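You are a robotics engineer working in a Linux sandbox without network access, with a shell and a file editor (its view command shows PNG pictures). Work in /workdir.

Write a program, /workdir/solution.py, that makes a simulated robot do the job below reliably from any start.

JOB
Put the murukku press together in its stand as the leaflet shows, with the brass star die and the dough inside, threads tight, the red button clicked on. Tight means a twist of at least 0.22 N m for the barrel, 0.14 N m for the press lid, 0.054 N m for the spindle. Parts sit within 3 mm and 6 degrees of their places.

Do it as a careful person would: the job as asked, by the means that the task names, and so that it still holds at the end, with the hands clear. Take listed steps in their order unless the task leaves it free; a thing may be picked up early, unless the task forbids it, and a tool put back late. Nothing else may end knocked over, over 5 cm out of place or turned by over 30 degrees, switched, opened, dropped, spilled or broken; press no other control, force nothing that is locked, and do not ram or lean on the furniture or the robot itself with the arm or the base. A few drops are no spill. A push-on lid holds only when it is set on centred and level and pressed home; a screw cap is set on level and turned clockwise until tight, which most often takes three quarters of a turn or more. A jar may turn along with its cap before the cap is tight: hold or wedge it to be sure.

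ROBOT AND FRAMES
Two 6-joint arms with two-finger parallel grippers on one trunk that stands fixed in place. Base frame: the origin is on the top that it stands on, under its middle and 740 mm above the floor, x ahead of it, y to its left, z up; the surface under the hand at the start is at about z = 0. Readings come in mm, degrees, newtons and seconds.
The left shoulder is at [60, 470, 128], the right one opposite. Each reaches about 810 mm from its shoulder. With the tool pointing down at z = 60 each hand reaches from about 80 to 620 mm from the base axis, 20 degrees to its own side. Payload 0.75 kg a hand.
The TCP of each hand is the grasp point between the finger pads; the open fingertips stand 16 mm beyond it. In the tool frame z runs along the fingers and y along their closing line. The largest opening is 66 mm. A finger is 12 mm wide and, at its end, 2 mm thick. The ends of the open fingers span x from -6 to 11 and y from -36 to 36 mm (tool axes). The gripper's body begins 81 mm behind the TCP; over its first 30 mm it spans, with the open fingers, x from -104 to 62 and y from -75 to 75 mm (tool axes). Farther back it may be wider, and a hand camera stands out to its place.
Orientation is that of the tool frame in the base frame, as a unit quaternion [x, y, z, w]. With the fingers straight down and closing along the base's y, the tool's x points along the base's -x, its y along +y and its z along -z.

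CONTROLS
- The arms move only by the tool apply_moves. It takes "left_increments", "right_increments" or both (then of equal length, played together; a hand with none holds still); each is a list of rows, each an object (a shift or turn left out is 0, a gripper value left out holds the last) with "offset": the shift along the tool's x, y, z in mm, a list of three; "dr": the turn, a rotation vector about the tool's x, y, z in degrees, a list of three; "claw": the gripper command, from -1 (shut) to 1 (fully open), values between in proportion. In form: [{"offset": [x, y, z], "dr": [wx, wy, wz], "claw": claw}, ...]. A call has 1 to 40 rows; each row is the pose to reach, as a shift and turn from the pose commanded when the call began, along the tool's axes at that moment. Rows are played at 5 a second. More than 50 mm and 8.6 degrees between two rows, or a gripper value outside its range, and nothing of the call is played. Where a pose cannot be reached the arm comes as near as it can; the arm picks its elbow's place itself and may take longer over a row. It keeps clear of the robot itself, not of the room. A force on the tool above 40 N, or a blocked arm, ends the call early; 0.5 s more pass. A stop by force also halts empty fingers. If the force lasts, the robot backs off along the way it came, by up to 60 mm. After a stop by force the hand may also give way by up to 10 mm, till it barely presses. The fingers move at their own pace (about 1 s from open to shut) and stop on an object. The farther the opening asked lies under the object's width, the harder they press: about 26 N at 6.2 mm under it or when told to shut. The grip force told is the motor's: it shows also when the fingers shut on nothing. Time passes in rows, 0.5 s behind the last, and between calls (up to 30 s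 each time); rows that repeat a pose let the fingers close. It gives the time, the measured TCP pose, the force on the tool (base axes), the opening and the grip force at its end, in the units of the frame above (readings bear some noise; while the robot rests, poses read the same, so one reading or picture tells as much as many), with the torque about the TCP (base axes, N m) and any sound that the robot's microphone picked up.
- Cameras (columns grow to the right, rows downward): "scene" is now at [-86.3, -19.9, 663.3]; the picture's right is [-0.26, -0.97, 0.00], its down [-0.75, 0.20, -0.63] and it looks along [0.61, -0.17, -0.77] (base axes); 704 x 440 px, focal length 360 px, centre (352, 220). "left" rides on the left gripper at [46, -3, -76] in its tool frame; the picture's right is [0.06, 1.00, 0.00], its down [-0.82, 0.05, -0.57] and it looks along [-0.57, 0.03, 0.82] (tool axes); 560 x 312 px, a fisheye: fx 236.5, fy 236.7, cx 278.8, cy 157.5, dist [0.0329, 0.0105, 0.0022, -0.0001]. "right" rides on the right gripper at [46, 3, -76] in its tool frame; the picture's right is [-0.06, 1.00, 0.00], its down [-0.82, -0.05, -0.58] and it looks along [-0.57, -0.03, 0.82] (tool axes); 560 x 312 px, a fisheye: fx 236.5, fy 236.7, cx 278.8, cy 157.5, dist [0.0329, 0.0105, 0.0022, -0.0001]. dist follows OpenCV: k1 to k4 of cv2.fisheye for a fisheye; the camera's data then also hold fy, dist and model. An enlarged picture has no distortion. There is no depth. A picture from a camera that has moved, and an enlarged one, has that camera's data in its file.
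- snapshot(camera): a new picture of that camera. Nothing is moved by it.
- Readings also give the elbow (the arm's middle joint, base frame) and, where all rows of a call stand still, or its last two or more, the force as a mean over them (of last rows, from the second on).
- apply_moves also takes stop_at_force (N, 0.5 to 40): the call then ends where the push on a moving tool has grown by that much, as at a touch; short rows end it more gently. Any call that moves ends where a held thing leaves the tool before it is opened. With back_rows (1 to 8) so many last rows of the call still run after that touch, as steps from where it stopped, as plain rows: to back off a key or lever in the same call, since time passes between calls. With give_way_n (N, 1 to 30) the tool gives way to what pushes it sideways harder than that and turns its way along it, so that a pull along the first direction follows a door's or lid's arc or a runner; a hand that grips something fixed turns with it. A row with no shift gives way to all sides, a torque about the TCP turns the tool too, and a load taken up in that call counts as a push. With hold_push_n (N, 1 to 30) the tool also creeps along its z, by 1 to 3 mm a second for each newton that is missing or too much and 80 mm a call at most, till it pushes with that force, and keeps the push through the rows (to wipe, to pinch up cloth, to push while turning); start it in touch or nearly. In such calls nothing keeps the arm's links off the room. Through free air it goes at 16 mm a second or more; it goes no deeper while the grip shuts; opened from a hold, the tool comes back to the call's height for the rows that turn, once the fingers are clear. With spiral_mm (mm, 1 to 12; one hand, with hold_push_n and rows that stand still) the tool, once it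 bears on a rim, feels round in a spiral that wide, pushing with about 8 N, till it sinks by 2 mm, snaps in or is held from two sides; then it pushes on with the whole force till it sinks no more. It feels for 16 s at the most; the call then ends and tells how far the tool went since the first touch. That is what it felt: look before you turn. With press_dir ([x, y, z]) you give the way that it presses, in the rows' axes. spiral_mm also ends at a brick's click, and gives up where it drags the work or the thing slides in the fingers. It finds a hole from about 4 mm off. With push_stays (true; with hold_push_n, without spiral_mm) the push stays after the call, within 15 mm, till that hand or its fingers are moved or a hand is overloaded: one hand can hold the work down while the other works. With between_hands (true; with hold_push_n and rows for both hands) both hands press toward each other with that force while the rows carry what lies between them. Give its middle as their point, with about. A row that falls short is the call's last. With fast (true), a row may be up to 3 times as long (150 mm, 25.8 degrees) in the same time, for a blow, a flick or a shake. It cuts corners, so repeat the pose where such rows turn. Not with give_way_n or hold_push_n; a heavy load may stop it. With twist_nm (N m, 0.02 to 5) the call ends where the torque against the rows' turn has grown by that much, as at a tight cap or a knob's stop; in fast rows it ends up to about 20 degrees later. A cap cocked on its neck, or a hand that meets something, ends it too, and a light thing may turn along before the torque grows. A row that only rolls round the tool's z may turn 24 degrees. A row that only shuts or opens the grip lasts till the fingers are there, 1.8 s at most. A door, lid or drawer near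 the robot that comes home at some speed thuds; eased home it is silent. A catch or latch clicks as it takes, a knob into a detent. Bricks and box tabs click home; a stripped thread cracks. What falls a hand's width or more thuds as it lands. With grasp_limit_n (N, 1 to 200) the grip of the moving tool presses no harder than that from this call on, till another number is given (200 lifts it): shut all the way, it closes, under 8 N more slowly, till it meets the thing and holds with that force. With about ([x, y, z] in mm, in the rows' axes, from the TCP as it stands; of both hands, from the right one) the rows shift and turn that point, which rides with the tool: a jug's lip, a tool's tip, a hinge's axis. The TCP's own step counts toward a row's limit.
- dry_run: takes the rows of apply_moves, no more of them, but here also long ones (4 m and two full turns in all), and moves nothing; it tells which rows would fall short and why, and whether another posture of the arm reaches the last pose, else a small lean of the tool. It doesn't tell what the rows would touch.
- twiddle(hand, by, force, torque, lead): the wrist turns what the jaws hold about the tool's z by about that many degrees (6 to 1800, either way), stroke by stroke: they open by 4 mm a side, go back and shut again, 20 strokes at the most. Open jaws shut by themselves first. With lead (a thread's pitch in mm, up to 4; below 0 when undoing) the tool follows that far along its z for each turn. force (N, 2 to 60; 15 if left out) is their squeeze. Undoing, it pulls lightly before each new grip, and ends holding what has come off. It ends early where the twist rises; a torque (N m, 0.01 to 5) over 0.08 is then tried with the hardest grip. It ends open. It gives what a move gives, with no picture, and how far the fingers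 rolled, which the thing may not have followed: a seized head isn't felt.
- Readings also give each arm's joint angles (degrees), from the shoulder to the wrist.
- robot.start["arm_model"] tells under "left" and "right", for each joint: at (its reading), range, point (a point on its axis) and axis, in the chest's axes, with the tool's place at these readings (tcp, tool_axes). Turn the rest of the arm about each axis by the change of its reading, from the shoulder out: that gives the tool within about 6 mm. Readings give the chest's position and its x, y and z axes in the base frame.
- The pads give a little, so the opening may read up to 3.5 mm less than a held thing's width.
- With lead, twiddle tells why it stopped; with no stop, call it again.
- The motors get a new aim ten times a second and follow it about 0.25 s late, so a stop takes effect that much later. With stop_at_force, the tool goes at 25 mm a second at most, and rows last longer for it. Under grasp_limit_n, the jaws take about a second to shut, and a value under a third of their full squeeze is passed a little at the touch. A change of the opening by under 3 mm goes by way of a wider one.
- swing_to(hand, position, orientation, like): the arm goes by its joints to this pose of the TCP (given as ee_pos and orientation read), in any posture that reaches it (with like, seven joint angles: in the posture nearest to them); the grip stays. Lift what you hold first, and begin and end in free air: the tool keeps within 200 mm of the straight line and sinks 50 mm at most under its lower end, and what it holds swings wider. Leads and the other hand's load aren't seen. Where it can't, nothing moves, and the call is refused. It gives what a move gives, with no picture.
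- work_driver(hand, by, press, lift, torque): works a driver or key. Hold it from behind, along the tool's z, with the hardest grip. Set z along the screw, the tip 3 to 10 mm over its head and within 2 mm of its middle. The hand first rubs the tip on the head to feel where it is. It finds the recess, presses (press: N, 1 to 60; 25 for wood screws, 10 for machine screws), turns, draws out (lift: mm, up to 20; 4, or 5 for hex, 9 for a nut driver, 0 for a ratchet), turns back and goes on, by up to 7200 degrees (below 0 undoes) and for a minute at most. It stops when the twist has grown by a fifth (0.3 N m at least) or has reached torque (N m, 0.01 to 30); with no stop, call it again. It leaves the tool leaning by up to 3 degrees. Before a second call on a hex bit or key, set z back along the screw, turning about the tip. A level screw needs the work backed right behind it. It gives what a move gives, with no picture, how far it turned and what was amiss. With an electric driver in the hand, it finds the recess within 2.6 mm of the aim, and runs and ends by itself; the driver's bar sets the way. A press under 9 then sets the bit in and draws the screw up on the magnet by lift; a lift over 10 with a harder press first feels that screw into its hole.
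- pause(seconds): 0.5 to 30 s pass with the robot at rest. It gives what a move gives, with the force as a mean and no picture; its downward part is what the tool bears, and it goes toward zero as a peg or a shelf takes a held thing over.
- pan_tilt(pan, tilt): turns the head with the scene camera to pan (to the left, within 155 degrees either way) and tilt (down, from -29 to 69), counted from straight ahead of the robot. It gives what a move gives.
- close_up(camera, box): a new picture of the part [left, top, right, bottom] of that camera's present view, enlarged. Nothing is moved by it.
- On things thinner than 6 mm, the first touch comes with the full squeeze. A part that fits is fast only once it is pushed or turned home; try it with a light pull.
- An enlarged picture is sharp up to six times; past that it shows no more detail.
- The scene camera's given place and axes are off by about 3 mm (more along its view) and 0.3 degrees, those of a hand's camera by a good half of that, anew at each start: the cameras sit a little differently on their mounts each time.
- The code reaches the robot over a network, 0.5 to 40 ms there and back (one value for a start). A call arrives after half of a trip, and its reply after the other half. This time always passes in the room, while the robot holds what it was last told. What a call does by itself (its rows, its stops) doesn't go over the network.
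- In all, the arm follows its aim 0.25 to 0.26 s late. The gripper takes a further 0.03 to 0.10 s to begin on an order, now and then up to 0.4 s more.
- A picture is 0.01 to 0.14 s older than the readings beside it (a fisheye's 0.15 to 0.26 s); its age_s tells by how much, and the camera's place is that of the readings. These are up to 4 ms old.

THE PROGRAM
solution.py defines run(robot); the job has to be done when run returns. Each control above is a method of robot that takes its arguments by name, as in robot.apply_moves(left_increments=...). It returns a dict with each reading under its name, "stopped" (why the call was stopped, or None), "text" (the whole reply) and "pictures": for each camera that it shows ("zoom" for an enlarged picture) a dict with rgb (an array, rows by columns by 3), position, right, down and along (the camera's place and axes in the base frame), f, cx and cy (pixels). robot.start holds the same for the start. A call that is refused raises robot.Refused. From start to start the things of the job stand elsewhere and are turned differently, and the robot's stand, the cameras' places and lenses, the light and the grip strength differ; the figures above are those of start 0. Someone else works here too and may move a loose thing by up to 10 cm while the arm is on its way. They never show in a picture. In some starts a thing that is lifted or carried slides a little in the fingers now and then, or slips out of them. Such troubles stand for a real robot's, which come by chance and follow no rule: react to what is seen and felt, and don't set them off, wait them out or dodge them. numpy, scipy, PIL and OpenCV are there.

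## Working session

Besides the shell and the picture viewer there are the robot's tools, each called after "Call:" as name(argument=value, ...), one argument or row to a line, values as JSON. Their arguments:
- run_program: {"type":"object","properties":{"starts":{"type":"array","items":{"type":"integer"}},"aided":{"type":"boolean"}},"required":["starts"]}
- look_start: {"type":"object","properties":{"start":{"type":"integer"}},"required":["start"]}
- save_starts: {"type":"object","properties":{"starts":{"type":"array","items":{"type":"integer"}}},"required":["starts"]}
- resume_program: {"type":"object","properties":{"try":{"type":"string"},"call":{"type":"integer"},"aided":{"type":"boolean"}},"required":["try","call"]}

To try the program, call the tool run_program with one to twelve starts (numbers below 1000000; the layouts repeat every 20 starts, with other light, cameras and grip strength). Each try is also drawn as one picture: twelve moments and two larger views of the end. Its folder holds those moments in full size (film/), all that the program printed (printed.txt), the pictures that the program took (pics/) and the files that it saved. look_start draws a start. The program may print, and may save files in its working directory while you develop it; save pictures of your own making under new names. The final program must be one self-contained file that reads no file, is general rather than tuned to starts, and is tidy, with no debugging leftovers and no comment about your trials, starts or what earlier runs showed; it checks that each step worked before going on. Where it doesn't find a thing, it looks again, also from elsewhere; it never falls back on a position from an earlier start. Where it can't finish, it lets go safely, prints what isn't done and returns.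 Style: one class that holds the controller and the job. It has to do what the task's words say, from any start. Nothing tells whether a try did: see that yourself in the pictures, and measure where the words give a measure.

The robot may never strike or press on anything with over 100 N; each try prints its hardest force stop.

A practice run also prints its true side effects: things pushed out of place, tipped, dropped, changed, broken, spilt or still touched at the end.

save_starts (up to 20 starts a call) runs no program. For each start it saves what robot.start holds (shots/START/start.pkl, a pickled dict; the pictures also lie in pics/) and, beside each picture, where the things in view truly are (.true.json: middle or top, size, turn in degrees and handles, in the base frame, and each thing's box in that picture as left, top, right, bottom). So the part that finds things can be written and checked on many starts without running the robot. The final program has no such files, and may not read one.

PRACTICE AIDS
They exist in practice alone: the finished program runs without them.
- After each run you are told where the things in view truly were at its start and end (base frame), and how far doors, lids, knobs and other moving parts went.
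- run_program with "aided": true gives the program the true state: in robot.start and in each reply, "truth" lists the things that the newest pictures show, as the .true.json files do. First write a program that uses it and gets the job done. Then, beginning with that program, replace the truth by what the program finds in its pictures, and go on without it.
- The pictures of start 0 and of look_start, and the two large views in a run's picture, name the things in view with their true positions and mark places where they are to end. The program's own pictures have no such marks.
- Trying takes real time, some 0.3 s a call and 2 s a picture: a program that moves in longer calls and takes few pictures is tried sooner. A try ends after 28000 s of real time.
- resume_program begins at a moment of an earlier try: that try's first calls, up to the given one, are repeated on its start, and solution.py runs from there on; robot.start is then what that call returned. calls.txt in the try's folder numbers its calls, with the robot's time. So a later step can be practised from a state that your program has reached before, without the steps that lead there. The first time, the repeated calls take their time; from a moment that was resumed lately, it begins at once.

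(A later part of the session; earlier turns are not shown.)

```bash
cd /workdir; sed -n 1,420p press.py
```

```text
"""Assemble the murukku press: model-based vision, closed-loop placing, checked steps.

Lengths are in mm, poses are 4 x 4 matrices in the base frame. A part's own frame has its
origin in the middle of its foot and z along its axis.
"""
import itertools
from functools import lru_cache
from types import SimpleNamespace

import cv2
import numpy as np
from scipy.linalg import block_diag
from scipy.spatial import ConvexHull
from scipy.spatial.transform import Rotation

# ---------------------------------------------------------------- poses

UP = np.array([0.0, 0.0, 1.0])


def shift(x=0.0, y=0.0, z=0.0):
    pose = np.eye(4)
    pose[:3, 3] = x, y, z
    return pose


def turn(axis, degrees):
    c, s = np.cos(np.radians(degrees)), np.sin(np.radians(degrees))
    i, j = (axis + 1) % 3, (axis + 2) % 3
    pose = np.eye(4)
    pose[i, i], pose[i, j], pose[j, i], pose[j, j] = c, -s, s, c
    return pose


def inv(pose):
    out = np.eye(4)
    out[:3, :3] = pose[:3, :3].T
    out[:3, 3] = -pose[:3, :3].T @ pose[:3, 3]
    return out


def carry(pose, points):
    return points @ pose[:3, :3].T + pose[:3, 3]


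def to_vector(pose):
    return np.r_[pose[:3, 3], cv2.Rodrigues(np.ascontiguousarray(pose[:3, :3]))[0].ravel()]


def from_vector(vector):
    pose = shift(*vector[:3])
    pose[:3, :3] = cv2.Rodrigues(np.array(vector[3:], float))[0]
    return pose


def between(a, b, share):
    return a @ from_vector(to_vector(inv(a) @ b) * share)


def apart(a, b):
    """Distance (mm) and angle (degrees) between two poses."""
    step = to_vector(inv(a) @ b)
    return np.linalg.norm(step[:3]), np.degrees(np.linalg.norm(step[3:]))


def yaw_of(pose):
    return np.degrees(np.arctan2(pose[1, 0] - pose[0, 1], pose[0, 0] + pose[1, 1]))


def tilt_of(pose):
    return np.degrees(np.arccos(np.clip(pose[2, 2], -1, 1)))


def wrap(degrees, period=360.0):
    return (degrees + period / 2) % period - period / 2


def pointing(heading, pitch):
    """Fingers down, leaning forward by pitch along heading, with the camera trailing."""
    return turn(2, heading) @ turn(1, 180 - pitch)


# ---------------------------------------------------------------- the arms

SIDE = {"left": -1, "right": 1}
JOINT_LOW = np.array([-170, -100, 24, -150, 14, -168.0])
JOINT_HIGH = np.array([170, 66, 172, 150, 122, 168.0])
STICTION = np.array([0.26, 0.7, 0.35, 0.13, 0.12, 0.25])   # degrees of aim that friction swallows
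LASTING = np.array([0.9, 0.9, 1.0, 2.5, 2.5, 3.0, 6, 6, 6])          # how far the joints (degrees) and the
PASSING = np.array([0.15, 0.15, 0.2, 0.4, 0.4, 0.4, 0.8, 0.8, 0.8])  # shoulder (mm) lie off their readings
GIVE = np.array([0.6, 0.4, 0.3, 0.5, 0.5, 3.0])            # degrees that a joint yields to 1 N m
LEVER = np.array([9.0, 9.0, 7.0, 3.0, 3.5, 0.6])           # mm at the fingers for a degree


def shoulder(hand):
    return np.array([60.0, -470.0 * SIDE[hand], 128.0])


def link_frames(hand, joints):
    """The frames of the six joints and, last, of the tool."""
    side, frames = SIDE[hand], [shift(*shoulder(hand))]
    links = (((0, 0, 0), 2, side), ((0, 0, 0), 1, 1), ((59.55, 0, 300), 1, 1),
             ((0, 0, 200), 2, side), ((0, 0, 100), 1, 1), ((0, 0, 199.75), 2, side))
    for (offset, axis, sense), angle in zip(links, joints):
        frames.append(frames[-1] @ shift(*offset) @ turn(axis, sense * angle))
    return frames[1:]


def tool_pose(hand, joints):
    return link_frames(hand, joints)[-1]


def joints_for(hand, pose):
    """Elbow-up joint angles for a tool pose; beyond reach the elbow comes out straight."""
    side, upper, fore = SIDE[hand], np.hypot(59.55, 300), 300.0
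    crook = np.arctan2(59.55, 300)
    x, y, z = pose[:3, 3] - 199.75 * pose[:3, 2] - shoulder(hand)
    bend = np.arccos(np.clip((x * x + y * y + z * z - upper ** 2 - fore ** 2) / (2 * upper * fore), -1, 1))
    lift = np.arctan2(np.hypot(x, y), z) - np.arctan2(fore * np.sin(bend), upper + fore * np.cos(bend)) - crook
    waist = np.arctan2(y, x)
    wrist = (turn(2, np.degrees(waist)) @ turn(1, np.degrees(lift + bend + crook)))[:3, :3].T @ pose[:3, :3]
    return np.degrees([side * waist, lift, bend + crook, side * np.arctan2(wrist[1, 2], wrist[0, 2]),
                       np.arccos(np.clip(wrist[2, 2], -1, 1)), side * np.arctan2(wrist[2, 1], -wrist[2, 0])])


# ---------------------------------------------------------------- shapes

def cone(radius, z0, z1, top=None, x=0.0, hole=False):
    top = radius if top is None else top
    rim = np.exp(2j * np.pi * np.arange(20) / 20)
    corners = [(x + r * c.real, r * c.imag, z) for r, z in ((radius, z0), (top, z1)) for c in rim]
    return SimpleNamespace(planes=None, rims=((radius, z0), (top, z1)), x=x, hole=hole, corners=np.array(corners))


def hull(corners, hole=False):
    corners = np.array(corners, float)
    solid = ConvexHull(corners)
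    creases = [corners[np.delete(face, k)] for i, face in enumerate(solid.simplices)
               for k, j in enumerate(solid.neighbors[i])
               if j > i and solid.equations[i, :3] @ solid.equations[j, :3] < 0.97]
    return SimpleNamespace(planes=np.unique(solid.equations.round(4), axis=0), creases=creases,
                           hole=hole, corners=corners)


def hexagon(flats, z0, z1, top=None, hole=False):
    rim = np.exp(1j * np.radians(30 + 60 * np.arange(6))) / np.sqrt(3)
    return hull([(c.real, c.imag, z) for width, z in ((flats, z0), (top or flats, z1)) for c in width * rim], hole)


def box(xs, ys, zs):
    return hull([(x, y, z) for x in xs for y in ys for z in zs])


@lru_cache(maxsize=128)
def fingers(opening):
    corners = ((-1.5, 0, 16.7), (8.4, 0, 16.7), (-1.5, 1.7, 16.7), (8.4, 1.7, 16.7), (-24, 6.3, -45), (21, 6.3, -45),
               (-18, 30, -45), (22, 32, -42), (26, 6, -62), (26, 34, -62), (-24, 6, -81), (-24, 34, -81),
               (20, 6, -81), (20, 34, -81))
    return [hull([(x, side * (y + opening / 2), z) for x, y, z in corners]) for side in (1, -1)]


def finger_outline(opening):
    """The straight edges of the fingers that their own camera sees against the background."""
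    lines = (((8.0, 0, 16.85), (-1.0, 0, 16.85)), ((-2.5, 0.24, 14.4), (-24.04, 6.28, -45)),
             ((8.8, 2.45, 15.0), (14.9, 16.8, -16.3)))
    creases = [(np.array(line) + [0, opening / 2, 0]) * [1, side, 1] for line in lines for side in (1, -1)]
    return [SimpleNamespace(planes=np.array([[0, 0, 0, 1e3]]), creases=creases, hole=False,
                            corners=np.vstack(creases))]


PALM = [box((-22, 20), (-75, 75), (-115, -81)), box((36, 62), (-12, 12), (-96, -72)),
        box((-106, -20), (-25, 25), (-145, -83)), box((-28, 28), (-30, 30), (-225, -111))]
FOREARM = box((-32, 32), (-36, 36), (-200, 125))
DIE = [cone(23.5, 0, 3)]
SHAPES = {
    "board": [box((-200, 330), (-440, 440), (-12, 0))],
    "leaflet": [hull([(x, y, z) for y in (-210, 210) for x, z in ((-96, 0), (96, 0), (96, 265), (85, 265))])],
    "mat": [cone(40, 0, 2)],
    "pedestal": [cone(12, 0, 12)],
    "holder": [cone(12.5, 0, 25), cone(6.5, 0, 25, hole=True)],
    "stand": [cone(70, 0, 15), cone(70, 15, 18, 67), cone(39, 18, 26), cone(39, 26, 28, 37),
              hexagon(55, 18, 28, hole=True)],
    "sev die": DIE,
    "ribbon die": DIE,
    "cup": [hexagon(54, 0, 22.8), hexagon(54, 22.8, 24, 51.6), cone(24.4, 22.8, 24, 25.6, hole=True),
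            cone(24.4, 13, 22.8, hole=True), cone(18.4, 0, 13, hole=True)],
    "star die": DIE,
    "barrel": [cone(24, 0.5, 94.3), cone(24, 94.3, 95, 23.3), cone(22, 0, 95, hole=True)],
    "dough": [cone(19, 2.5, 57.5)],
    "piston": [cone(20.5, 0.5, 10), cone(20.5, 10, 11, 19.5), cone(8, 11, 30.7), cone(8, 30.7, 32, 6.7)],
    "lid": [cone(28.4, 0.5, 14, 28.1), cone(11, 14, 28), cone(5.5, 26.3, 28, 7, hole=True), cone(5.5, 9, 26.3, hole=True)],
    "spindle": [cone(5, 0, 60.5), cone(11.1, 60.5, 71), cone(11.1, 71, 72, 10), hexagon(9, 72, 82.4),
                hexagon(9, 82.4, 84, 7), cone(3, 84, 93), cone(3, 93, 94, 2)],
    "crank": [cone(11, 0.1, 11.9), box((10, 70), (-6, 6), (4, 8)), cone(5, 9, 19.5, 9.9, x=64),
              cone(9.9, 19.5, 32, 11.5, x=64), cone(11.5, 32, 40.5, 10.6, x=64), cone(10.6, 40.5, 47, 7, x=64),
              hexagon(9.9, 0, 11.9, hole=True)],
    "button": [cone(9, 0, 12.8), cone(9, 12.8, 16, 6)],
}


def inside(shape, points, grow=0.0):
    filled = np.zeros(points.shape[:-1], bool)
    for solid in shape:
        margin = -grow if solid.hole else grow
        if solid.planes is not None:
            hit = (points @ solid.planes[:, :3].T + solid.planes[:, 3]).max(-1) < margin
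        else:
            (r0, z0), (r1, z1) = solid.rims
            z = points[..., 2]
            radius = r0 + (r1 - r0) * np.clip((z - z0) / (z1 - z0), 0, 1)
            ends = abs(margin) if solid.hole else max(margin, 0.0)
            hit = (z > z0 - ends) & (z < z1 + ends) & (np.hypot(points[..., 0] - solid.x, points[..., 1]) < radius + margin)
        filled = filled & ~hit if solid.hole else filled | hit
    return filled


def corners_of(shape):
    return np.vstack([solid.corners for solid in shape if not solid.hole])


def edge_points(shape, eye, step):
    """Points, with their directions, on the creases of a shape and on its limbs as seen from eye."""
    points, directions, done = [np.zeros((0, 3))], [np.zeros((0, 3))], set()

    def add_line(a, b):
        length = np.linalg.norm(b - a)
        count = int(length / step)
        points.append(a + np.outer((np.arange(count) + 0.5) / max(count, 1), b - a))
        directions.append(np.tile((b - a) / length, (count, 1)))

    for solid in shape:
        if solid.planes is not None:
            for a, b in solid.creases:
                add_line(a, b)
            continue
        for radius, z in solid.rims:
            if (radius, z, solid.x) not in done:
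                done.add((radius, z, solid.x))
                count = max(12, int(2 * np.pi * radius / step))
                rim = np.exp(2j * np.pi * np.arange(count) / count)
                points.append(np.c_[solid.x + radius * rim.real, radius * rim.imag, np.full(count, z)])
                directions.append(np.c_[-rim.imag, rim.real, np.zeros(count)])
        (r0, z0), (r1, z1) = solid.rims
        toward = complex(eye[0] - solid.x, eye[1])
        cosine = (r0 + (r1 - r0) * (eye[2] - z0) / (z1 - z0)) / (abs(toward) + 1e-9)
        if not solid.hole and abs(cosine) < 1:
            for c in np.exp(1j * (np.angle(toward) + np.array([1, -1]) * np.arccos(cosine))):
                add_line(*[np.array([solid.x + r * c.real, r * c.imag, z]) for r, z in solid.rims])
    return np.vstack(points), np.vstack(directions)


def hidden(points, eye, shape, pose, grow):
    """Which points a shape hides from the eye."""
    local = carry(inv(pose), points)
    sight = carry(inv(pose), eye) - local
    length = np.linalg.norm(sight, axis=1)
    sight = sight / length[:, None] + 1e-12
    corners, pad = corners_of(shape), max(grow, 0.0)
    a, b = (corners.min(0) - pad - local) / sight, (corners.max(0) + pad - local) / sight
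    enter, leave = np.maximum(np.minimum(a, b).max(1), 0.5), np.minimum(np.maximum(a, b).min(1), length)
    crossing = np.flatnonzero(leave > enter)
    out = np.zeros(len(points), bool)
    if len(crossing):
        along = enter[crossing, None] + np.outer((leave - enter)[crossing], np.linspace(0, 1, 32) ** 1.4)
        out[crossing] = inside(shape, local[crossing, None] + along[..., None] * sight[crossing, None], grow).any(1)
    return out


def skin(shape, step):
    """Points all over the outside of a shape, for clearance checks."""
    solids = [solid for solid in shape if not solid.hole]
    return np.vstack([edge_points(solids, np.array(eye), step)[0] for eye in ((1e4, 0, 0), (0, 1e4, 0))])


WRAPS = {name: hull(corners_of(shape)) for name, shape in SHAPES.items()}
SKINS = {name: skin(shape, 30.0 if name in ("board", "leaflet") else 7.0) for name, shape in SHAPES.items()}
SKINS["leaflet"] = np.array([(x, y, 265 * (x + 96) / 181) for x in range(-96, 90, 15) for y in range(-210, 211, 21)])
COLOURS = {"stand": "black", "barrel": "brass", "lid": "brass", "cup": "brass", "piston": "brass", "star die": "brass",
           "dough": "pale", "spindle": "steel", "crank": "wood", "button": "red"}


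def painted(name):
    """The solids of a part that bear its colour."""
    return SHAPES[name][2:6] if name == "crank" else SHAPES[name]


def core(shape):
    """Points scattered through the inside of a shape."""
    corners = corners_of(shape)
    points = np.random.default_rng(0).uniform(corners.min(0), corners.max(0), (2000, 3))
    return points[inside(shape, points)][:80]


CORES = {name: core(painted(name)) for name in COLOURS}


# ---------------------------------------------------------------- pictures

def camera_pose(picture):
    u, _, v = np.linalg.svd(np.c_[picture["right"], picture["down"], picture["along"]])
    pose = shift(*picture["position"])
    pose[:3, :3] = u @ v
    return pose


def project(picture, camera, points):
    camera = camera.astype(points.dtype)
    local = (points - camera[:3, 3]) @ camera[:3, :3]
    if picture.get("dist") is None:
        plane = local[..., :2] / np.maximum(local[..., 2:], 1e-3)
    else:
        off_axis = np.maximum(np.hypot(local[..., 0], local[..., 1]), 1e-9)
        angle = np.arctan2(off_axis, local[..., 2])
        bent = angle * np.polyval(np.array([*picture["dist"][::-1], 1], points.dtype), angle ** 2)
        plane = local[..., :2] * (bent / off_axis)[..., None]
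    return plane * [picture["f"], picture.get("fy") or picture["f"]] + [picture["cx"] - 0.5, picture["cy"] - 0.5]


def sight_lines(picture, camera, pixels):
    plane = (np.asarray(pixels, float) - [picture["cx"] - 0.5, picture["cy"] - 0.5]) / picture["f"]
    bent = np.maximum(np.linalg.norm(plane, axis=-1, keepdims=True), 1e-9)
    if picture.get("dist") is None:
        angle = np.arctan(bent)
    else:
        angle = bent
        for _ in range(8):
            angle = bent / np.polyval([*picture["dist"][::-1], 1.0], angle ** 2)
    return np.concatenate([plane * np.sin(angle) / bent, np.cos(angle)], -1) @ camera[:3, :3].T


def at_height(picture, camera, pixels, z):
    lines = sight_lines(picture, camera, pixels)
    return camera[:3, 3] + lines * (z - camera[2, 3]) / np.minimum(lines[..., 2:], -1e-3)


def in_view(picture, pixels):
    height, width = picture["rgb"].shape[:2]
    seen = (pixels > 3).all(-1) & (pixels[..., 0] < width - 4) & (pixels[..., 1] < height - 4)
    if picture.get("dist") is not None:
        seen &= np.linalg.norm(pixels - [picture["cx"], picture["cy"]], axis=-1) < 1.12 * picture["f"]
    return seen


def visible_edges(picture, camera, shape, pose, screens=(), spacing=4.0):
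    """The edge points of a shape that a picture should show; screens are (shape, pose, margin)."""
    eye = camera[:3, 3]
    step = np.clip(spacing * np.linalg.norm(eye - pose[:3, 3]) / picture["f"], 0.6, 10.0)
    points, directions = edge_points(shape, carry(inv(pose), eye), step)
    points, directions = carry(pose, points), directions @ pose[:3, :3].T
    keep = in_view(picture, project(picture, camera, points))
    for screen in [(shape, pose, -0.15), *screens]:
        points, directions = points[keep], directions[keep]
        keep = ~hidden(points, eye, *screen) if len(points) else np.zeros(0, bool)
    return points[keep], directions[keep]


def smooth(picture):
    if "smooth" not in picture:
        picture["smooth"] = cv2.GaussianBlur(16 * np.sqrt(picture["rgb"].astype(np.float32) + 8), (0, 0), 0.7)
    return picture["smooth"]


def edge_normals(picture, camera, points, directions):
    pixels = project(picture, camera, points)
    along = project(picture, camera, points + 0.1 * directions) - pixels
    along /= np.linalg.norm(along, axis=1, keepdims=True) + 1e-12
    return pixels, np.c_[-along[:, 1], along[:, 0]]


def nearest_edges(picture, pixels, normals, reach):
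    """Offset along each normal to the likeliest edge within reach pixels, and that edge's strength."""
    steps = np.arange(-np.ceil(reach) - 2, np.ceil(reach) + 3)
    profile = 0
    for side in (-1.5, 0.0, 1.5):
        grid = ((pixels + side * normals[:, ::-1] * [1, -1])[:, None] + steps[:, None] * normals[:, None]).astype(np.float32)
        profile = profile + cv2.remap(smooth(picture), grid, None, cv2.INTER_LINEAR, borderMode=cv2.BORDER_REPLICATE) / 3
    slope = np.linalg.norm(profile[:, 2:] - profile[:, :-2], axis=2) / 2
    before, here, after, steps = slope[:, :-2], slope[:, 1:-1], slope[:, 2:], steps[2:-2]
    merit = np.sqrt(np.minimum(here, 40)) * np.exp(-0.5 * (steps / (0.7 * reach)) ** 2)
    merit *= (here > before) & (here >= after) & (here > 2.0)
    best = np.arange(len(pixels)), merit.argmax(1)
    offset = steps[best[1]] + 0.5 * (before - after)[best] / np.minimum((before - 2 * here + after)[best], -1e-6)
    found = merit[best] > 0
    return offset * found, here[best] * found


def edge_support(picture, pixels, normals, spread):
    """How well the picture bears out edges of these normals, give or take spread pixels (0 to 1 each)."""
    shrink = max(1.0, spread / 3)
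    key = "support", round(spread)
    if key not in picture:
        small = cv2.resize(smooth(picture), None, fx=1 / shrink, fy=1 / shrink, interpolation=cv2.INTER_AREA)
        dx, dy = cv2.Sobel(small, -1, 1, 0, scale=1 / 8), cv2.Sobel(small, -1, 0, 1, scale=1 / 8)
        xx, xy, yy = (dx * dx).sum(2), (dx * dy).sum(2), (dy * dy).sum(2)
        power = [np.sqrt(np.abs(xx * c.real ** 2 + 2 * xy * c.real * c.imag + yy * c.imag ** 2))
                 for c in np.exp(1j * np.pi * np.arange(8) / 8).tolist()]
        maps = []
        for k in range(8):
            clear = np.maximum(power[k] - 1.2 * power[k - 4], 0)
            clear = clear / (clear + 5)
            maps.append(cv2.GaussianBlur(cv2.dilate(clear, np.ones((3, 3), np.uint8)) if spread > 2 else clear, (0, 0), 0.8))
        picture[key] = np.array(maps), shrink
    maps, shrink = picture[key]
    sector = np.round(np.arctan2(normals[..., 1], normals[..., 0]) * 8 / np.pi).astype(int) % 8
    at = ((pixels + 0.5) / shrink).astype(int)
    return maps[sector, np.clip(at[..., 1], 0, maps.shape[1] - 1), np.clip(at[..., 0], 0, maps.shape[2] - 1)]


def leeway(mm, degrees):
    """Root of a pose's covariance, from standard deviations along and about its axes."""
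    return np.diag(np.r_[np.broadcast_to(mm, 3), np.radians(np.broadcast_to(degrees, 3))] + 1e-6)


def unknown(pose, mm=0.0, degrees=0.0):
    """A pose to be fitted, with how far it may be off along and about its own axes."""
    return SimpleNamespace(pose=pose.copy(), prior=pose.copy(), spread=leeway(mm, degrees), doubt=None)


def surprise(link):
    """How far a fitted pose lies from its prior, in standard deviations."""
```

```bash
cd /workdir; sed -n 420,840p press.py
```

```text
    """How far a fitted pose lies from its prior, in standard deviations."""
    return np.linalg.solve(link.spread, to_vector(inv(link.prior) @ link.pose))


def product(chain):
    pose = np.eye(4)
    for link in chain:
        pose = pose @ getattr(link, "pose", link)
    return pose


def fit_edges(pictures, eye, bodies, screens, reaches):
    """Fit the unknown links in the chains of the eye and the bodies to the edges in the pictures.

    bodies maps names to (shape, chain), screens lists (shape, chain, margin) that only hide things,
    reaches gives the search width in mm for each round. Returns for each body the share of its
    edge points that were met and their number.
    """
    chains = [eye] + [chain for _, chain in bodies.values()]
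    links = list({id(link): link for chain in chains for link in chain if hasattr(link, "pose")}.values())
    column = {id(link): 6 * k for k, link in enumerate(links)}
    spread = block_diag(*[link.spread for link in links])
    samples, tally = {}, {}
    for round_, reach in enumerate(reaches):
        normal_matrix = np.eye(len(spread))
        pull = -np.concatenate([surprise(link) for link in links])
        camera = product(eye)
        poses = {name: product(chain) for name, (_, chain) in bodies.items()}
        tally = {name: np.zeros(2) for name in bodies}
        for k, picture in enumerate(pictures):
            for name, (shape, chain) in bodies.items():
                pose = poses[name]
                if round_ % 4 == 0:
                    others = [(bodies[other][0], poses[other], -0.15) for other in bodies if other != name]
                    others += [(solid, product(place), margin) for solid, place, margin in screens]
                    points, directions = visible_edges(picture, camera, shape, pose, others)
                    samples[k, name] = carry(inv(pose), points), directions @ pose[:3, :3]
                if len(samples[k, name][0]) < 5:
                    continue
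                points, directions = carry(pose, samples[k, name][0]), samples[k, name][1] @ pose[:3, :3].T
                scale = picture["f"] / np.linalg.norm(points - camera[:3, 3], axis=1).mean()
                width = np.clip(reach * scale, 2.0, 30.0)
                pixels, normals = edge_normals(picture, camera, points, directions)
                offset, strength = nearest_edges(picture, pixels, normals, width)
                moved = project(picture, camera, points[:, None] + 0.01 * np.eye(3)) - pixels[:, None]
                gain = (moved * normals[:, None]).sum(2) / 0.01
                jacobian = np.zeros((len(points), len(spread)))
                for links_here, sense in ((chain, 1), (eye, -1)):
                    for depth, link in enumerate(links_here):
                        if id(link) in column:
                            frame = product(links_here[:depth + 1])
                            twist = np.c_[gain @ frame[:3, :3], np.cross(points - frame[:3, 3], gain) @ frame[:3, :3]]
                            jacobian[:, column[id(link)]:column[id(link)] + 6] += sense * twist
                jacobian = jacobian @ spread
                weight = strength / (strength + 6) / (1 + (offset / (0.4 * width)) ** 2)
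                weight /= (0.3 ** 2 + (0.1 * scale) ** 2) * (1 + len(points) / 40)
                normal_matrix += (jacobian.T * weight) @ jacobian
                pull += (jacobian.T * weight) @ offset
                tally[name] += ((strength > 0) & (np.abs(offset) < max(1.2, 0.6 * scale))).sum(), len(points)
        doubt = np.linalg.inv(normal_matrix)
        step = spread @ doubt @ pull
        for link in links:
            own = slice(column[id(link)], column[id(link)] + 6)
            link.pose, link.doubt = link.pose @ from_vector(step[own]), doubt[own, own]
    return {name: (met / max(count, 1), int(count)) for name, (met, count) in tally.items()}


def best_move(views, camera, frame, spread, tries=1500):
    """The rigid move of some edges that fits the pictures best.

    views lists each picture with the (points, directions) of each thing in it. The move is drawn in
    the given frame, with the given leeway, and narrowed down round the best draws.
    """
    eye, random = inv(frame) @ camera, np.random.default_rng(0)
    free = np.diag(spread) > 1e-5
    draws, marks = random.normal(size=(tries, 6)) * free, []

    def seen(picture, local, draws):
        moves = draws @ spread.T
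        turned = local @ Rotation.from_rotvec(moves[:, 3:]).as_matrix().transpose(0, 2, 1)
        return project(picture, eye, (turned + moves[:, None, :3]).astype(np.float32))

    for picture, edges in views:
        weight = np.concatenate([np.full(len(points), 1 / (len(points) + 30)) for points, _ in edges])
        if len(weight) >= 8:
            some = np.linspace(0, len(weight) - 1, min(len(weight), 260)).astype(int)
            points, directions = (np.vstack(column)[some] for column in zip(*edges))
            pixels, normals = edge_normals(picture, camera, points, directions)
            local = carry(inv(frame), points)
            scatter = np.median(np.linalg.norm(seen(picture, local, draws[:40]) - pixels, axis=2))
            marks.append((picture, local, normals, scatter, weight[some] / weight[some].sum()))
    if not marks:
        return np.eye(4)
    for width in (0.4, 0.2, 0.1, 0.05):
        merit = np.mean([edge_support(picture, seen(picture, local, draws), normals, max(2.0, 0.9 * width * scatter)) @ weight
                         for picture, local, normals, scatter, weight in marks], axis=0)
        order = np.argsort(0.003 * (draws ** 2).sum(1) - merit)
        best = draws[order[0]]
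        draws = np.repeat(draws[order[:int(width * 100)]], int(tries / width / 170), axis=0)
        draws += 0.8 * width * random.normal(size=draws.shape) * free * random.random((len(draws), 1))
    return frame @ from_vector(spread @ best) @ inv(frame)


def ramp(values, low, high):
    return np.clip((values - low) / (high - low), 0, 1)


def tint(picture, colour):
    """How much each pixel has that colour (0 to 1), judged against the pale ground."""
    if "tints" not in picture:
        logs = np.log(cv2.GaussianBlur(picture["rgb"], (0, 0), 1).astype(np.float32) + 6)
        some = logs[::6, ::6].reshape(-1, 3)
        red, green, blue = (logs - np.median(some[some[:, 1] > np.median(some[:, 1])], axis=0)).transpose(2, 0, 1)
        warm, rich = red - green, green - blue
        yellow = ramp(rich - warm, 0.08, 0.2) * ramp(warm, -0.2, -0.12)
        glare = ramp(picture["rgb"][..., 0].astype(np.float32), 235, 250)
        grey = ramp(np.abs(warm) + np.abs(rich), 0.3, 0.2)
        contrast = ramp(cv2.morphologyEx(green, cv2.MORPH_GRADIENT, np.ones((9, 9))), 0.1, 0.25)
        picture["tints"] = {
            "brass": yellow * np.maximum(0.3 + 0.7 * ramp(rich, 0.4, 0.6), glare),
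            "pale": yellow * ramp(rich, 0.65, 0.45),
            "wood": ramp(warm, 0.15, 0.24) * ramp(rich, 0.08, 0.16) * ramp(rich - warm, 0.3, 0.15),
            "red": ramp(warm - rich, 0.25, 0.45),
            "glare": glare,
            "black": grey * ramp(green, -0.55, -0.75),
            "steel": cv2.dilate(ramp(blue - red, 0.03, 0.08) * ramp(green, -0.7, -0.45), np.ones((5, 5))) * contrast}
    return picture["tints"][colour]


def resampled(picture, lens, size):
    """A pinhole picture as another lens at the same place would give it."""
    scale = lens["f"] / picture["f"]
    offset = [lens[key] - 0.5 - scale * (picture[key] - 0.5) for key in ("cx", "cy")]
    return cv2.warpAffine(picture["rgb"], np.c_[scale * np.eye(2), offset], size, borderMode=cv2.BORDER_REPLICATE)


def attitudes(name, tilt):
    """The ways in which a part may be turned when it is tipped by that tilt."""
    yaws = range(0, 360, 10 if name in ("crank", "spindle") else 20) if tilt % 180 or name == "crank" else [0]
    spins = range(0, 60, 20 if tilt % 180 else 10) if name in ("cup", "stand") else [0]
    return [turn(2, yaw) @ turn(0, tilt) @ turn(2, spin) for yaw, spin in itertools.product(yaws, spins)]


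def outline_of(picture, camera, corners):
    return cv2.convexHull(project(picture, camera, corners).astype(np.float32))[:, 0]


def sample(image, pixels):
    at = np.round(pixels).astype(int)
    return image[np.clip(at[..., 1], 0, image.shape[0] - 1), np.clip(at[..., 0], 0, image.shape[1] - 1)]


def slide_over(picture, camera, name, pose, moves, free):
    """How well a part's edges and colour are met (about 0 to 1) when its image is moved by each of the moves.

    Only the free pixels count, and for the colour only those without glare.
    """
    points, directions = visible_edges(picture, camera, SHAPES[name], pose, spacing=7.0)
    if len(points) < 8:
        return np.zeros(len(moves))
    pixels, normals = edge_normals(picture, camera, points, directions)
    core = carry(pose, CORES[name])
    inner = project(picture, camera, core)
    rim = outline_of(picture, camera, carry(pose, corners_of(painted(name))))
    rim = np.vstack([rim, (rim + np.roll(rim, 1, 0)) / 2]) - inner.mean(0)
    margin = 3 * picture["f"] / np.linalg.norm(core[0] - camera[:3, 3])
    halo = inner.mean(0) + rim * (1 + margin / np.linalg.norm(rim, axis=1, keepdims=True))

    pixels, inner, halo = (places + moves[:, None] for places in (pixels, inner, halo))

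    def mean(values, counted):
        return (values * counted).sum(1) / (0.8 * counted + 0.2).sum(1)

    colour = tint(picture, COLOURS[name])
    telling = np.maximum(sample(colour, inner), 1 - sample(tint(picture, "glare"), inner))
    edges = mean(edge_support(picture, pixels, normals, 3), sample(free, pixels))
    fill = mean(sample(colour, inner), sample(free, inner) * telling)
    spill = mean(sample(colour, halo), sample(free, halo))
    return edges * fill * (1 - 0.7 * spill) / 0.6


# ---------------------------------------------------------------- the job

BOARD_TOP = 12.0
PINCH = np.array([3.0, 0.0, 12.0])      # where the finger ends hold a thing, in the tool frame
ANY, SIXTHS = range(0, 360, 10), range(0, 360, 60)
FITTINGS = {"leaflet": (233, 200, 0), "mat": (-100, -150, 0), "holder": (20, -250, 0), "pedestal": (30, 250, 0),
            "ribbon die": (30, 170, 12), "sev die": (30, 330, 12)}      # on the board, from the stand


def hold(height, width, sides=ANY, x=0.0):
    """Where a part is pinched, how wide it is there and from which headings."""
    return SimpleNamespace(site=shift(x, 0, height), width=width, sides=sides)


def step(onto, rest, hover, down, sunk, grasp, toppled, turns=ANY, steepest=50, righting=None, squeeze=200, lean=5,
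         match=0.72):
    """How a part goes in. rest is where its foot comes to lie over the stand's foot; from there it is aimed at the
    height hover, lowered toward down and taken as entered below sunk. toppled lists the tilts it may be found at;
    lean is the tilt in degrees that it may seem to have in its place, match the share of its edges that a close
    look has to bear out.
    """
    return SimpleNamespace(**locals())


def thread(height, depth, opening, pitch, travel, stop, tight):
    """Where the fingers turn a part, the rise in twist that ends a stroke, and the twist that is read, with the
    wrist's friction of about 0.11 N m in it, when the part is surely tight.
    """
    return SimpleNamespace(**locals())


STEPS = {
    "cup": step("stand", 18, 14, 4, 7, hold(18, 54, range(30, 360, 60)), (18, 90), SIXTHS, 40),
    "star die": step("cup", 31, 17, None, None, hold(1, 47), (20,), steepest=30, lean=10),
    "barrel": step("cup", 40, 6, -1, 2.5, hold(80, 48), (90,), righting=hold(62, 48)),
    "dough": step("barrel", 34, 100, 55, 70, hold(52, 38), (90,), righting=hold(38, 38), squeeze=12, lean=15),
    "piston": step("barrel", 94, 39, 15, 25, hold(24, 16), (20, 40, 120), steepest=40, lean=10),
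    "lid": step("barrel", 125, 7, -1, 2.5, hold(22.5, 22), (22,)),
    "spindle": step("lid", 147, 3, -2, 2.5, hold(65, 22), (84,), steepest=60),
    "crank": step("spindle", 203, 26, 16, 19.5, hold(7, 22, [0]), (88, -88), SIXTHS, 30, hold(29, 23, x=64),
                  lean=12, match=0.6),
    "button": step("spindle", 215, 14, 4, 7.5, hold(10, 18), (90,), lean=12),
}
THREADS = {"barrel": thread(75, 5, 64, 2.0, 6, 0.12, 0.41), "lid": thread(4, 8, 66, 2.0, 6, 0.10, 0.34),
           "spindle": thread(61, -8, 36, 4.0, 16, 0.05, 0.24)}
RUN_HOME = 0.26         # N m of twist that the wrist's friction alone never reads
FIRST_TURN = 44.0       # degrees by which the hand that brings the spindle starts its thread


class PressAssembler:
    """Drives the robot and does the job. A step that does not go as planned raises a RuntimeError."""

    def __init__(self, robot):
        self.robot = robot
        self.things = {}
        self.built = ["stand"]
        self.turned = dict.fromkeys(STEPS, 0.0)
        self.fast = set()           # parts that may be joined to the press, and must not be pulled
        self.guessed = False        # whether the barrel has lain on its side, so that its foot is a guess
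        self.dead_ends = []         # poses of parts that a close look has refuted, or that allow no grip
        self.taken_from = {}
        self.arms = {hand: SimpleNamespace(error=np.zeros(18), doubt=np.diag(np.r_[LASTING, PASSING] ** 2), joints=None,
                                           slack=np.zeros(6), mount=None, held=None, grip=None, width=0.0, parked=False)
                     for hand in SIDE}
        self.lenses = robot.start["pictures"]
        self.note(robot.start)
        for hand, arm in self.arms.items():
            arm.mount = inv(self.pose(hand)) @ camera_pose(self.lenses[hand])

    # ------------------------------------------------------------ moving

    def note(self, reply):
        """Take in the readings of a reply."""
        self.reply = reply
        for hand, arm in self.arms.items():
            read = shift(*reply[hand + "_ee_pos"])
            read[:3, :3] = Rotation.from_quat(reply[hand + "_orientation"]).as_matrix()
            joints = joints_for(hand, read)
            if arm.joints is not None:
                way = np.abs(joints - arm.joints) @ LEVER
                self.forget(hand, np.exp(-way / 200), min(way / 8, 0.4))
            arm.joints, arm.opening = joints, reply[hand + "_gripper_width"]
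            if arm.held == "button" and any(sound in reply["text"] for sound in ("snap", "click")):
                self.fast.add("button")
            if arm.held == "button" and "heard: pop" in reply["text"]:
                self.fast.discard("button")
        return reply

    def forget(self, hand, kept, fresh):
        """Let the passing part of the arm's error, the play in its gears, fade and take on new doubt."""
        arm, fade = self.arms[hand], np.repeat([1.0, kept], 9)
        arm.error = arm.error * fade
        arm.doubt = arm.doubt * np.outer(fade, fade)
        arm.doubt[9:, 9:] += np.diag(PASSING ** 2) * max(1 - kept ** 2, fresh ** 2)

    def pose(self, hand, more=0.0):
        """Where the tool truly is, as well as that is known."""
        arm = self.arms[hand]
        error = arm.error[:9] + arm.error[9:] + more
        return shift(*error[6:]) @ tool_pose(hand, arm.joints + error[:6])

    def reading(self, hand, pose):
        """What the joints read when the tool is truly at pose."""
        error = self.arms[hand].error[:9] + self.arms[hand].error[9:]
        return joints_for(hand, shift(*-error[6:]) @ pose) - error[:6]

    def belief(self, hand):
        """The tool's pose as an unknown to be fitted; its gain leads from the fit back to the arm's error."""
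        arm, link = self.arms[hand], unknown(self.pose(hand))
        effect = np.array([to_vector(inv(link.pose) @ self.pose(hand, 0.01 * step)) / 0.01 for step in np.eye(9)]).T
        effect = np.c_[effect, effect]
        link.spread = np.linalg.cholesky(effect @ arm.doubt @ effect.T + leeway(0.1, 0.02) ** 2)
        link.gain = np.linalg.solve(link.spread, effect @ arm.doubt).T
        return link

    def learn(self, hand, link):
        arm = self.arms[hand]
        arm.error = arm.error + link.gain @ surprise(link)
        arm.doubt = arm.doubt - link.gain @ (np.eye(6) - link.doubt) @ link.gain.T

    def move(self, hand, *goals, speed=40.0, opening=None, touch=False):
        """Go through the goals on straight lines, at speed mm a row; touch tells that the hand may be held up."""
        path = [self.pose(hand)]
        for goal in goals:
            mm, degrees = apart(path[-1], goal)
            count = int(np.ceil(max(mm / speed, degrees / min(7.0, max(2.0, speed / 4)), 1)))
            path += [between(path[-1], goal, k / count) for k in range(1, count + 1)]
        if apart(path[-2], path[-1])[0] > 12:
            path.insert(-1, between(path[-2], path[-1], 0.75))
        self.play(hand, [self.reading(hand, pose) for pose in path[1:]], opening, touch)

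    def play(self, hand, steps, opening=None, touch=False):
        """Go through joint readings, aiming past the joints' friction. The arm's slack is how far its aim leads."""
        arm = self.arms[hand]
        before, last, slack = arm.joints, arm.joints, np.clip(arm.slack, -STICTION - 0.25, STICTION + 0.25)
        aim = last_aim = tool_pose(hand, before + arm.slack)
        rows = []
        for joints in steps:
            moving = np.abs(joints - last) * LEVER > 0.2
            slack = np.where(moving, np.sign(joints - last) * STICTION, slack)
            last = np.where(moving, joints, last)
            goal = tool_pose(hand, joints + slack)
            mm, degrees = apart(last_aim, goal)
            count = int(np.ceil(max(mm / 49, degrees / 8.4, 1)))
            for k in range(1, count + 1):
                change = to_vector(inv(aim) @ between(last_aim, goal, k / count))
                rows.append({"offset": change[:3].tolist(), "dr": np.degrees(change[3:]).tolist()})
            last_aim = goal
        if len(rows) > 40:
            self.play(hand, steps[:len(steps) // 2], opening, True)
            return self.play(hand, steps[len(steps) // 2:], opening, touch)
        if opening is not None:
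            rows[0]["claw"] = float(np.clip(opening / 33 - 1, -1, 1))
        stopped = self.send(hand, rows)
        if arm.held and arm.opening < arm.width - 4:
            raise RuntimeError(f"the {self.slipped(hand)} has slipped")
        if stopped:
            raise RuntimeError(f"the {hand} arm was {stopped}")
        lag = steps[-1] + slack - arm.joints
        arm.slack = lag if touch else np.clip(lag, -STICTION, STICTION)
        if np.abs(steps[-1] - before).max() < 5:
            arm.slack += 0.5 * np.clip(lag - arm.slack, -0.5, 0.5)

    def slipped(self, hand):
        """Note that the held part has left the fingers, or hangs in them by its thin end; returns its name."""
        arm = self.arms[hand]
        name, arm.held = arm.held, None
        if name == "spindle" and arm.opening > 3:
            drop = (89 if arm.opening < 7 else 78) - carry(inv(arm.grip), PINCH)[2]
            arm.grip, arm.width = arm.grip @ shift(0, 0, -drop), arm.opening
            if (self.pose(hand) @ arm.grip)[2, 3] > BOARD_TOP + 22:
                arm.held = name
        return name

    def send(self, hand, rows, **options):
        """Play rows as they are; returns why they were stopped, if they were."""
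        arm = self.arms[hand]
        stopped = self.note(self.robot.apply_moves(**{hand + "_increments": rows}, **options))["stopped"]
        arm.parked = False
        if stopped:
            arm.slack = np.zeros(6)
        return stopped

    def calm(self, hand):
        """Wait till the arm is at rest, since a picture is older than the readings beside it."""
        for _ in range(6):
            before = self.pose(hand)
            self.note(self.robot.pause(seconds=0.5))
            if apart(before, self.pose(hand))[0] < 0.5:
                break

    def settle(self, hand, goal, point=PINCH, within=0.6, height=2.0, tries=6):
        """Aim at the goal over again till the readings put a point of the hand there; tells whether they do."""
        for k in range(tries + 1):
            miss = carry(self.pose(hand), point) - carry(goal, point)
            if np.hypot(*miss[:2]) < within and abs(miss[2]) < height:
                return True
            if k < tries:
                self.move(hand, goal, speed=8)
        return False

    @staticmethod
    def leaning(hand, joints, force):
        """The aim that makes an arm at these joint readings lean straight down with that force."""
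        frames = link_frames(hand, joints)
        pinch = carry(frames[-1], PINCH)
        axes = [SIDE[hand] * frame[:3, 2] if k in (0, 3, 5) else frame[:3, 1] for k, frame in enumerate(frames)]
        torques = np.array([axis @ np.cross(pinch - frame[:3, 3], -UP) for axis, frame in zip(axes, frames)]) / 1000
        return joints + force * torques * GIVE

    def bear(self, hand, force):
        """Lean straight down with that force; 0 eases off."""
        self.play(hand, [self.leaning(hand, self.arms[hand].joints, force)] * 3, touch=True)

    def roll(self, hand, degrees, stride=24.0, **options):
        """Turn the last joint alone, clockwise; returns why it was stopped, if it was."""
        count = max(int(np.ceil(abs(degrees) / stride)), 1)
        return self.send(hand, [{"dr": [0, 0, degrees * k / count]} for k in range(1, count + 1)], **options)

    def rolled(self, hand):
        return SIDE[hand] * self.arms[hand].joints[5]

    def jaws(self, hand, opening, **options):
        slack = self.arms[hand].slack
        self.send(hand, [{"claw": float(np.clip(opening / 33 - 1, -1, 1))}], **options)
        self.arms[hand].slack = slack

    # ------------------------------------------------------------ finding the parts

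    def overview(self):
        """One sharp picture of the whole work place, pieced together from enlarged ones."""
        self.note(self.robot.pan_tilt(pan=0, tilt=57))
        wide = self.wide_picture("scene")
        height, width = wide["rgb"].shape[:2]
        whole = dict(wide, rgb=np.zeros((2 * height, 3 * width, 3), np.uint8), f=1150.0, cx=1.5 * width, cy=height)
        for row, column in np.ndindex(2, 3):
            tile = dict(f=whole["f"], cx=whole["cx"] - column * width, cy=whole["cy"] - row * height)
            corners = np.array([[0, 0], [width, height]]) - [tile["cx"], tile["cy"]]
            frame = corners * wide["f"] / tile["f"] + [wide["cx"], wide["cy"]] + [[-1], [2]]
            zoom = self.robot.close_up(camera="scene", box=[int(v) for v in frame.ravel()])["pictures"]["zoom"]
```

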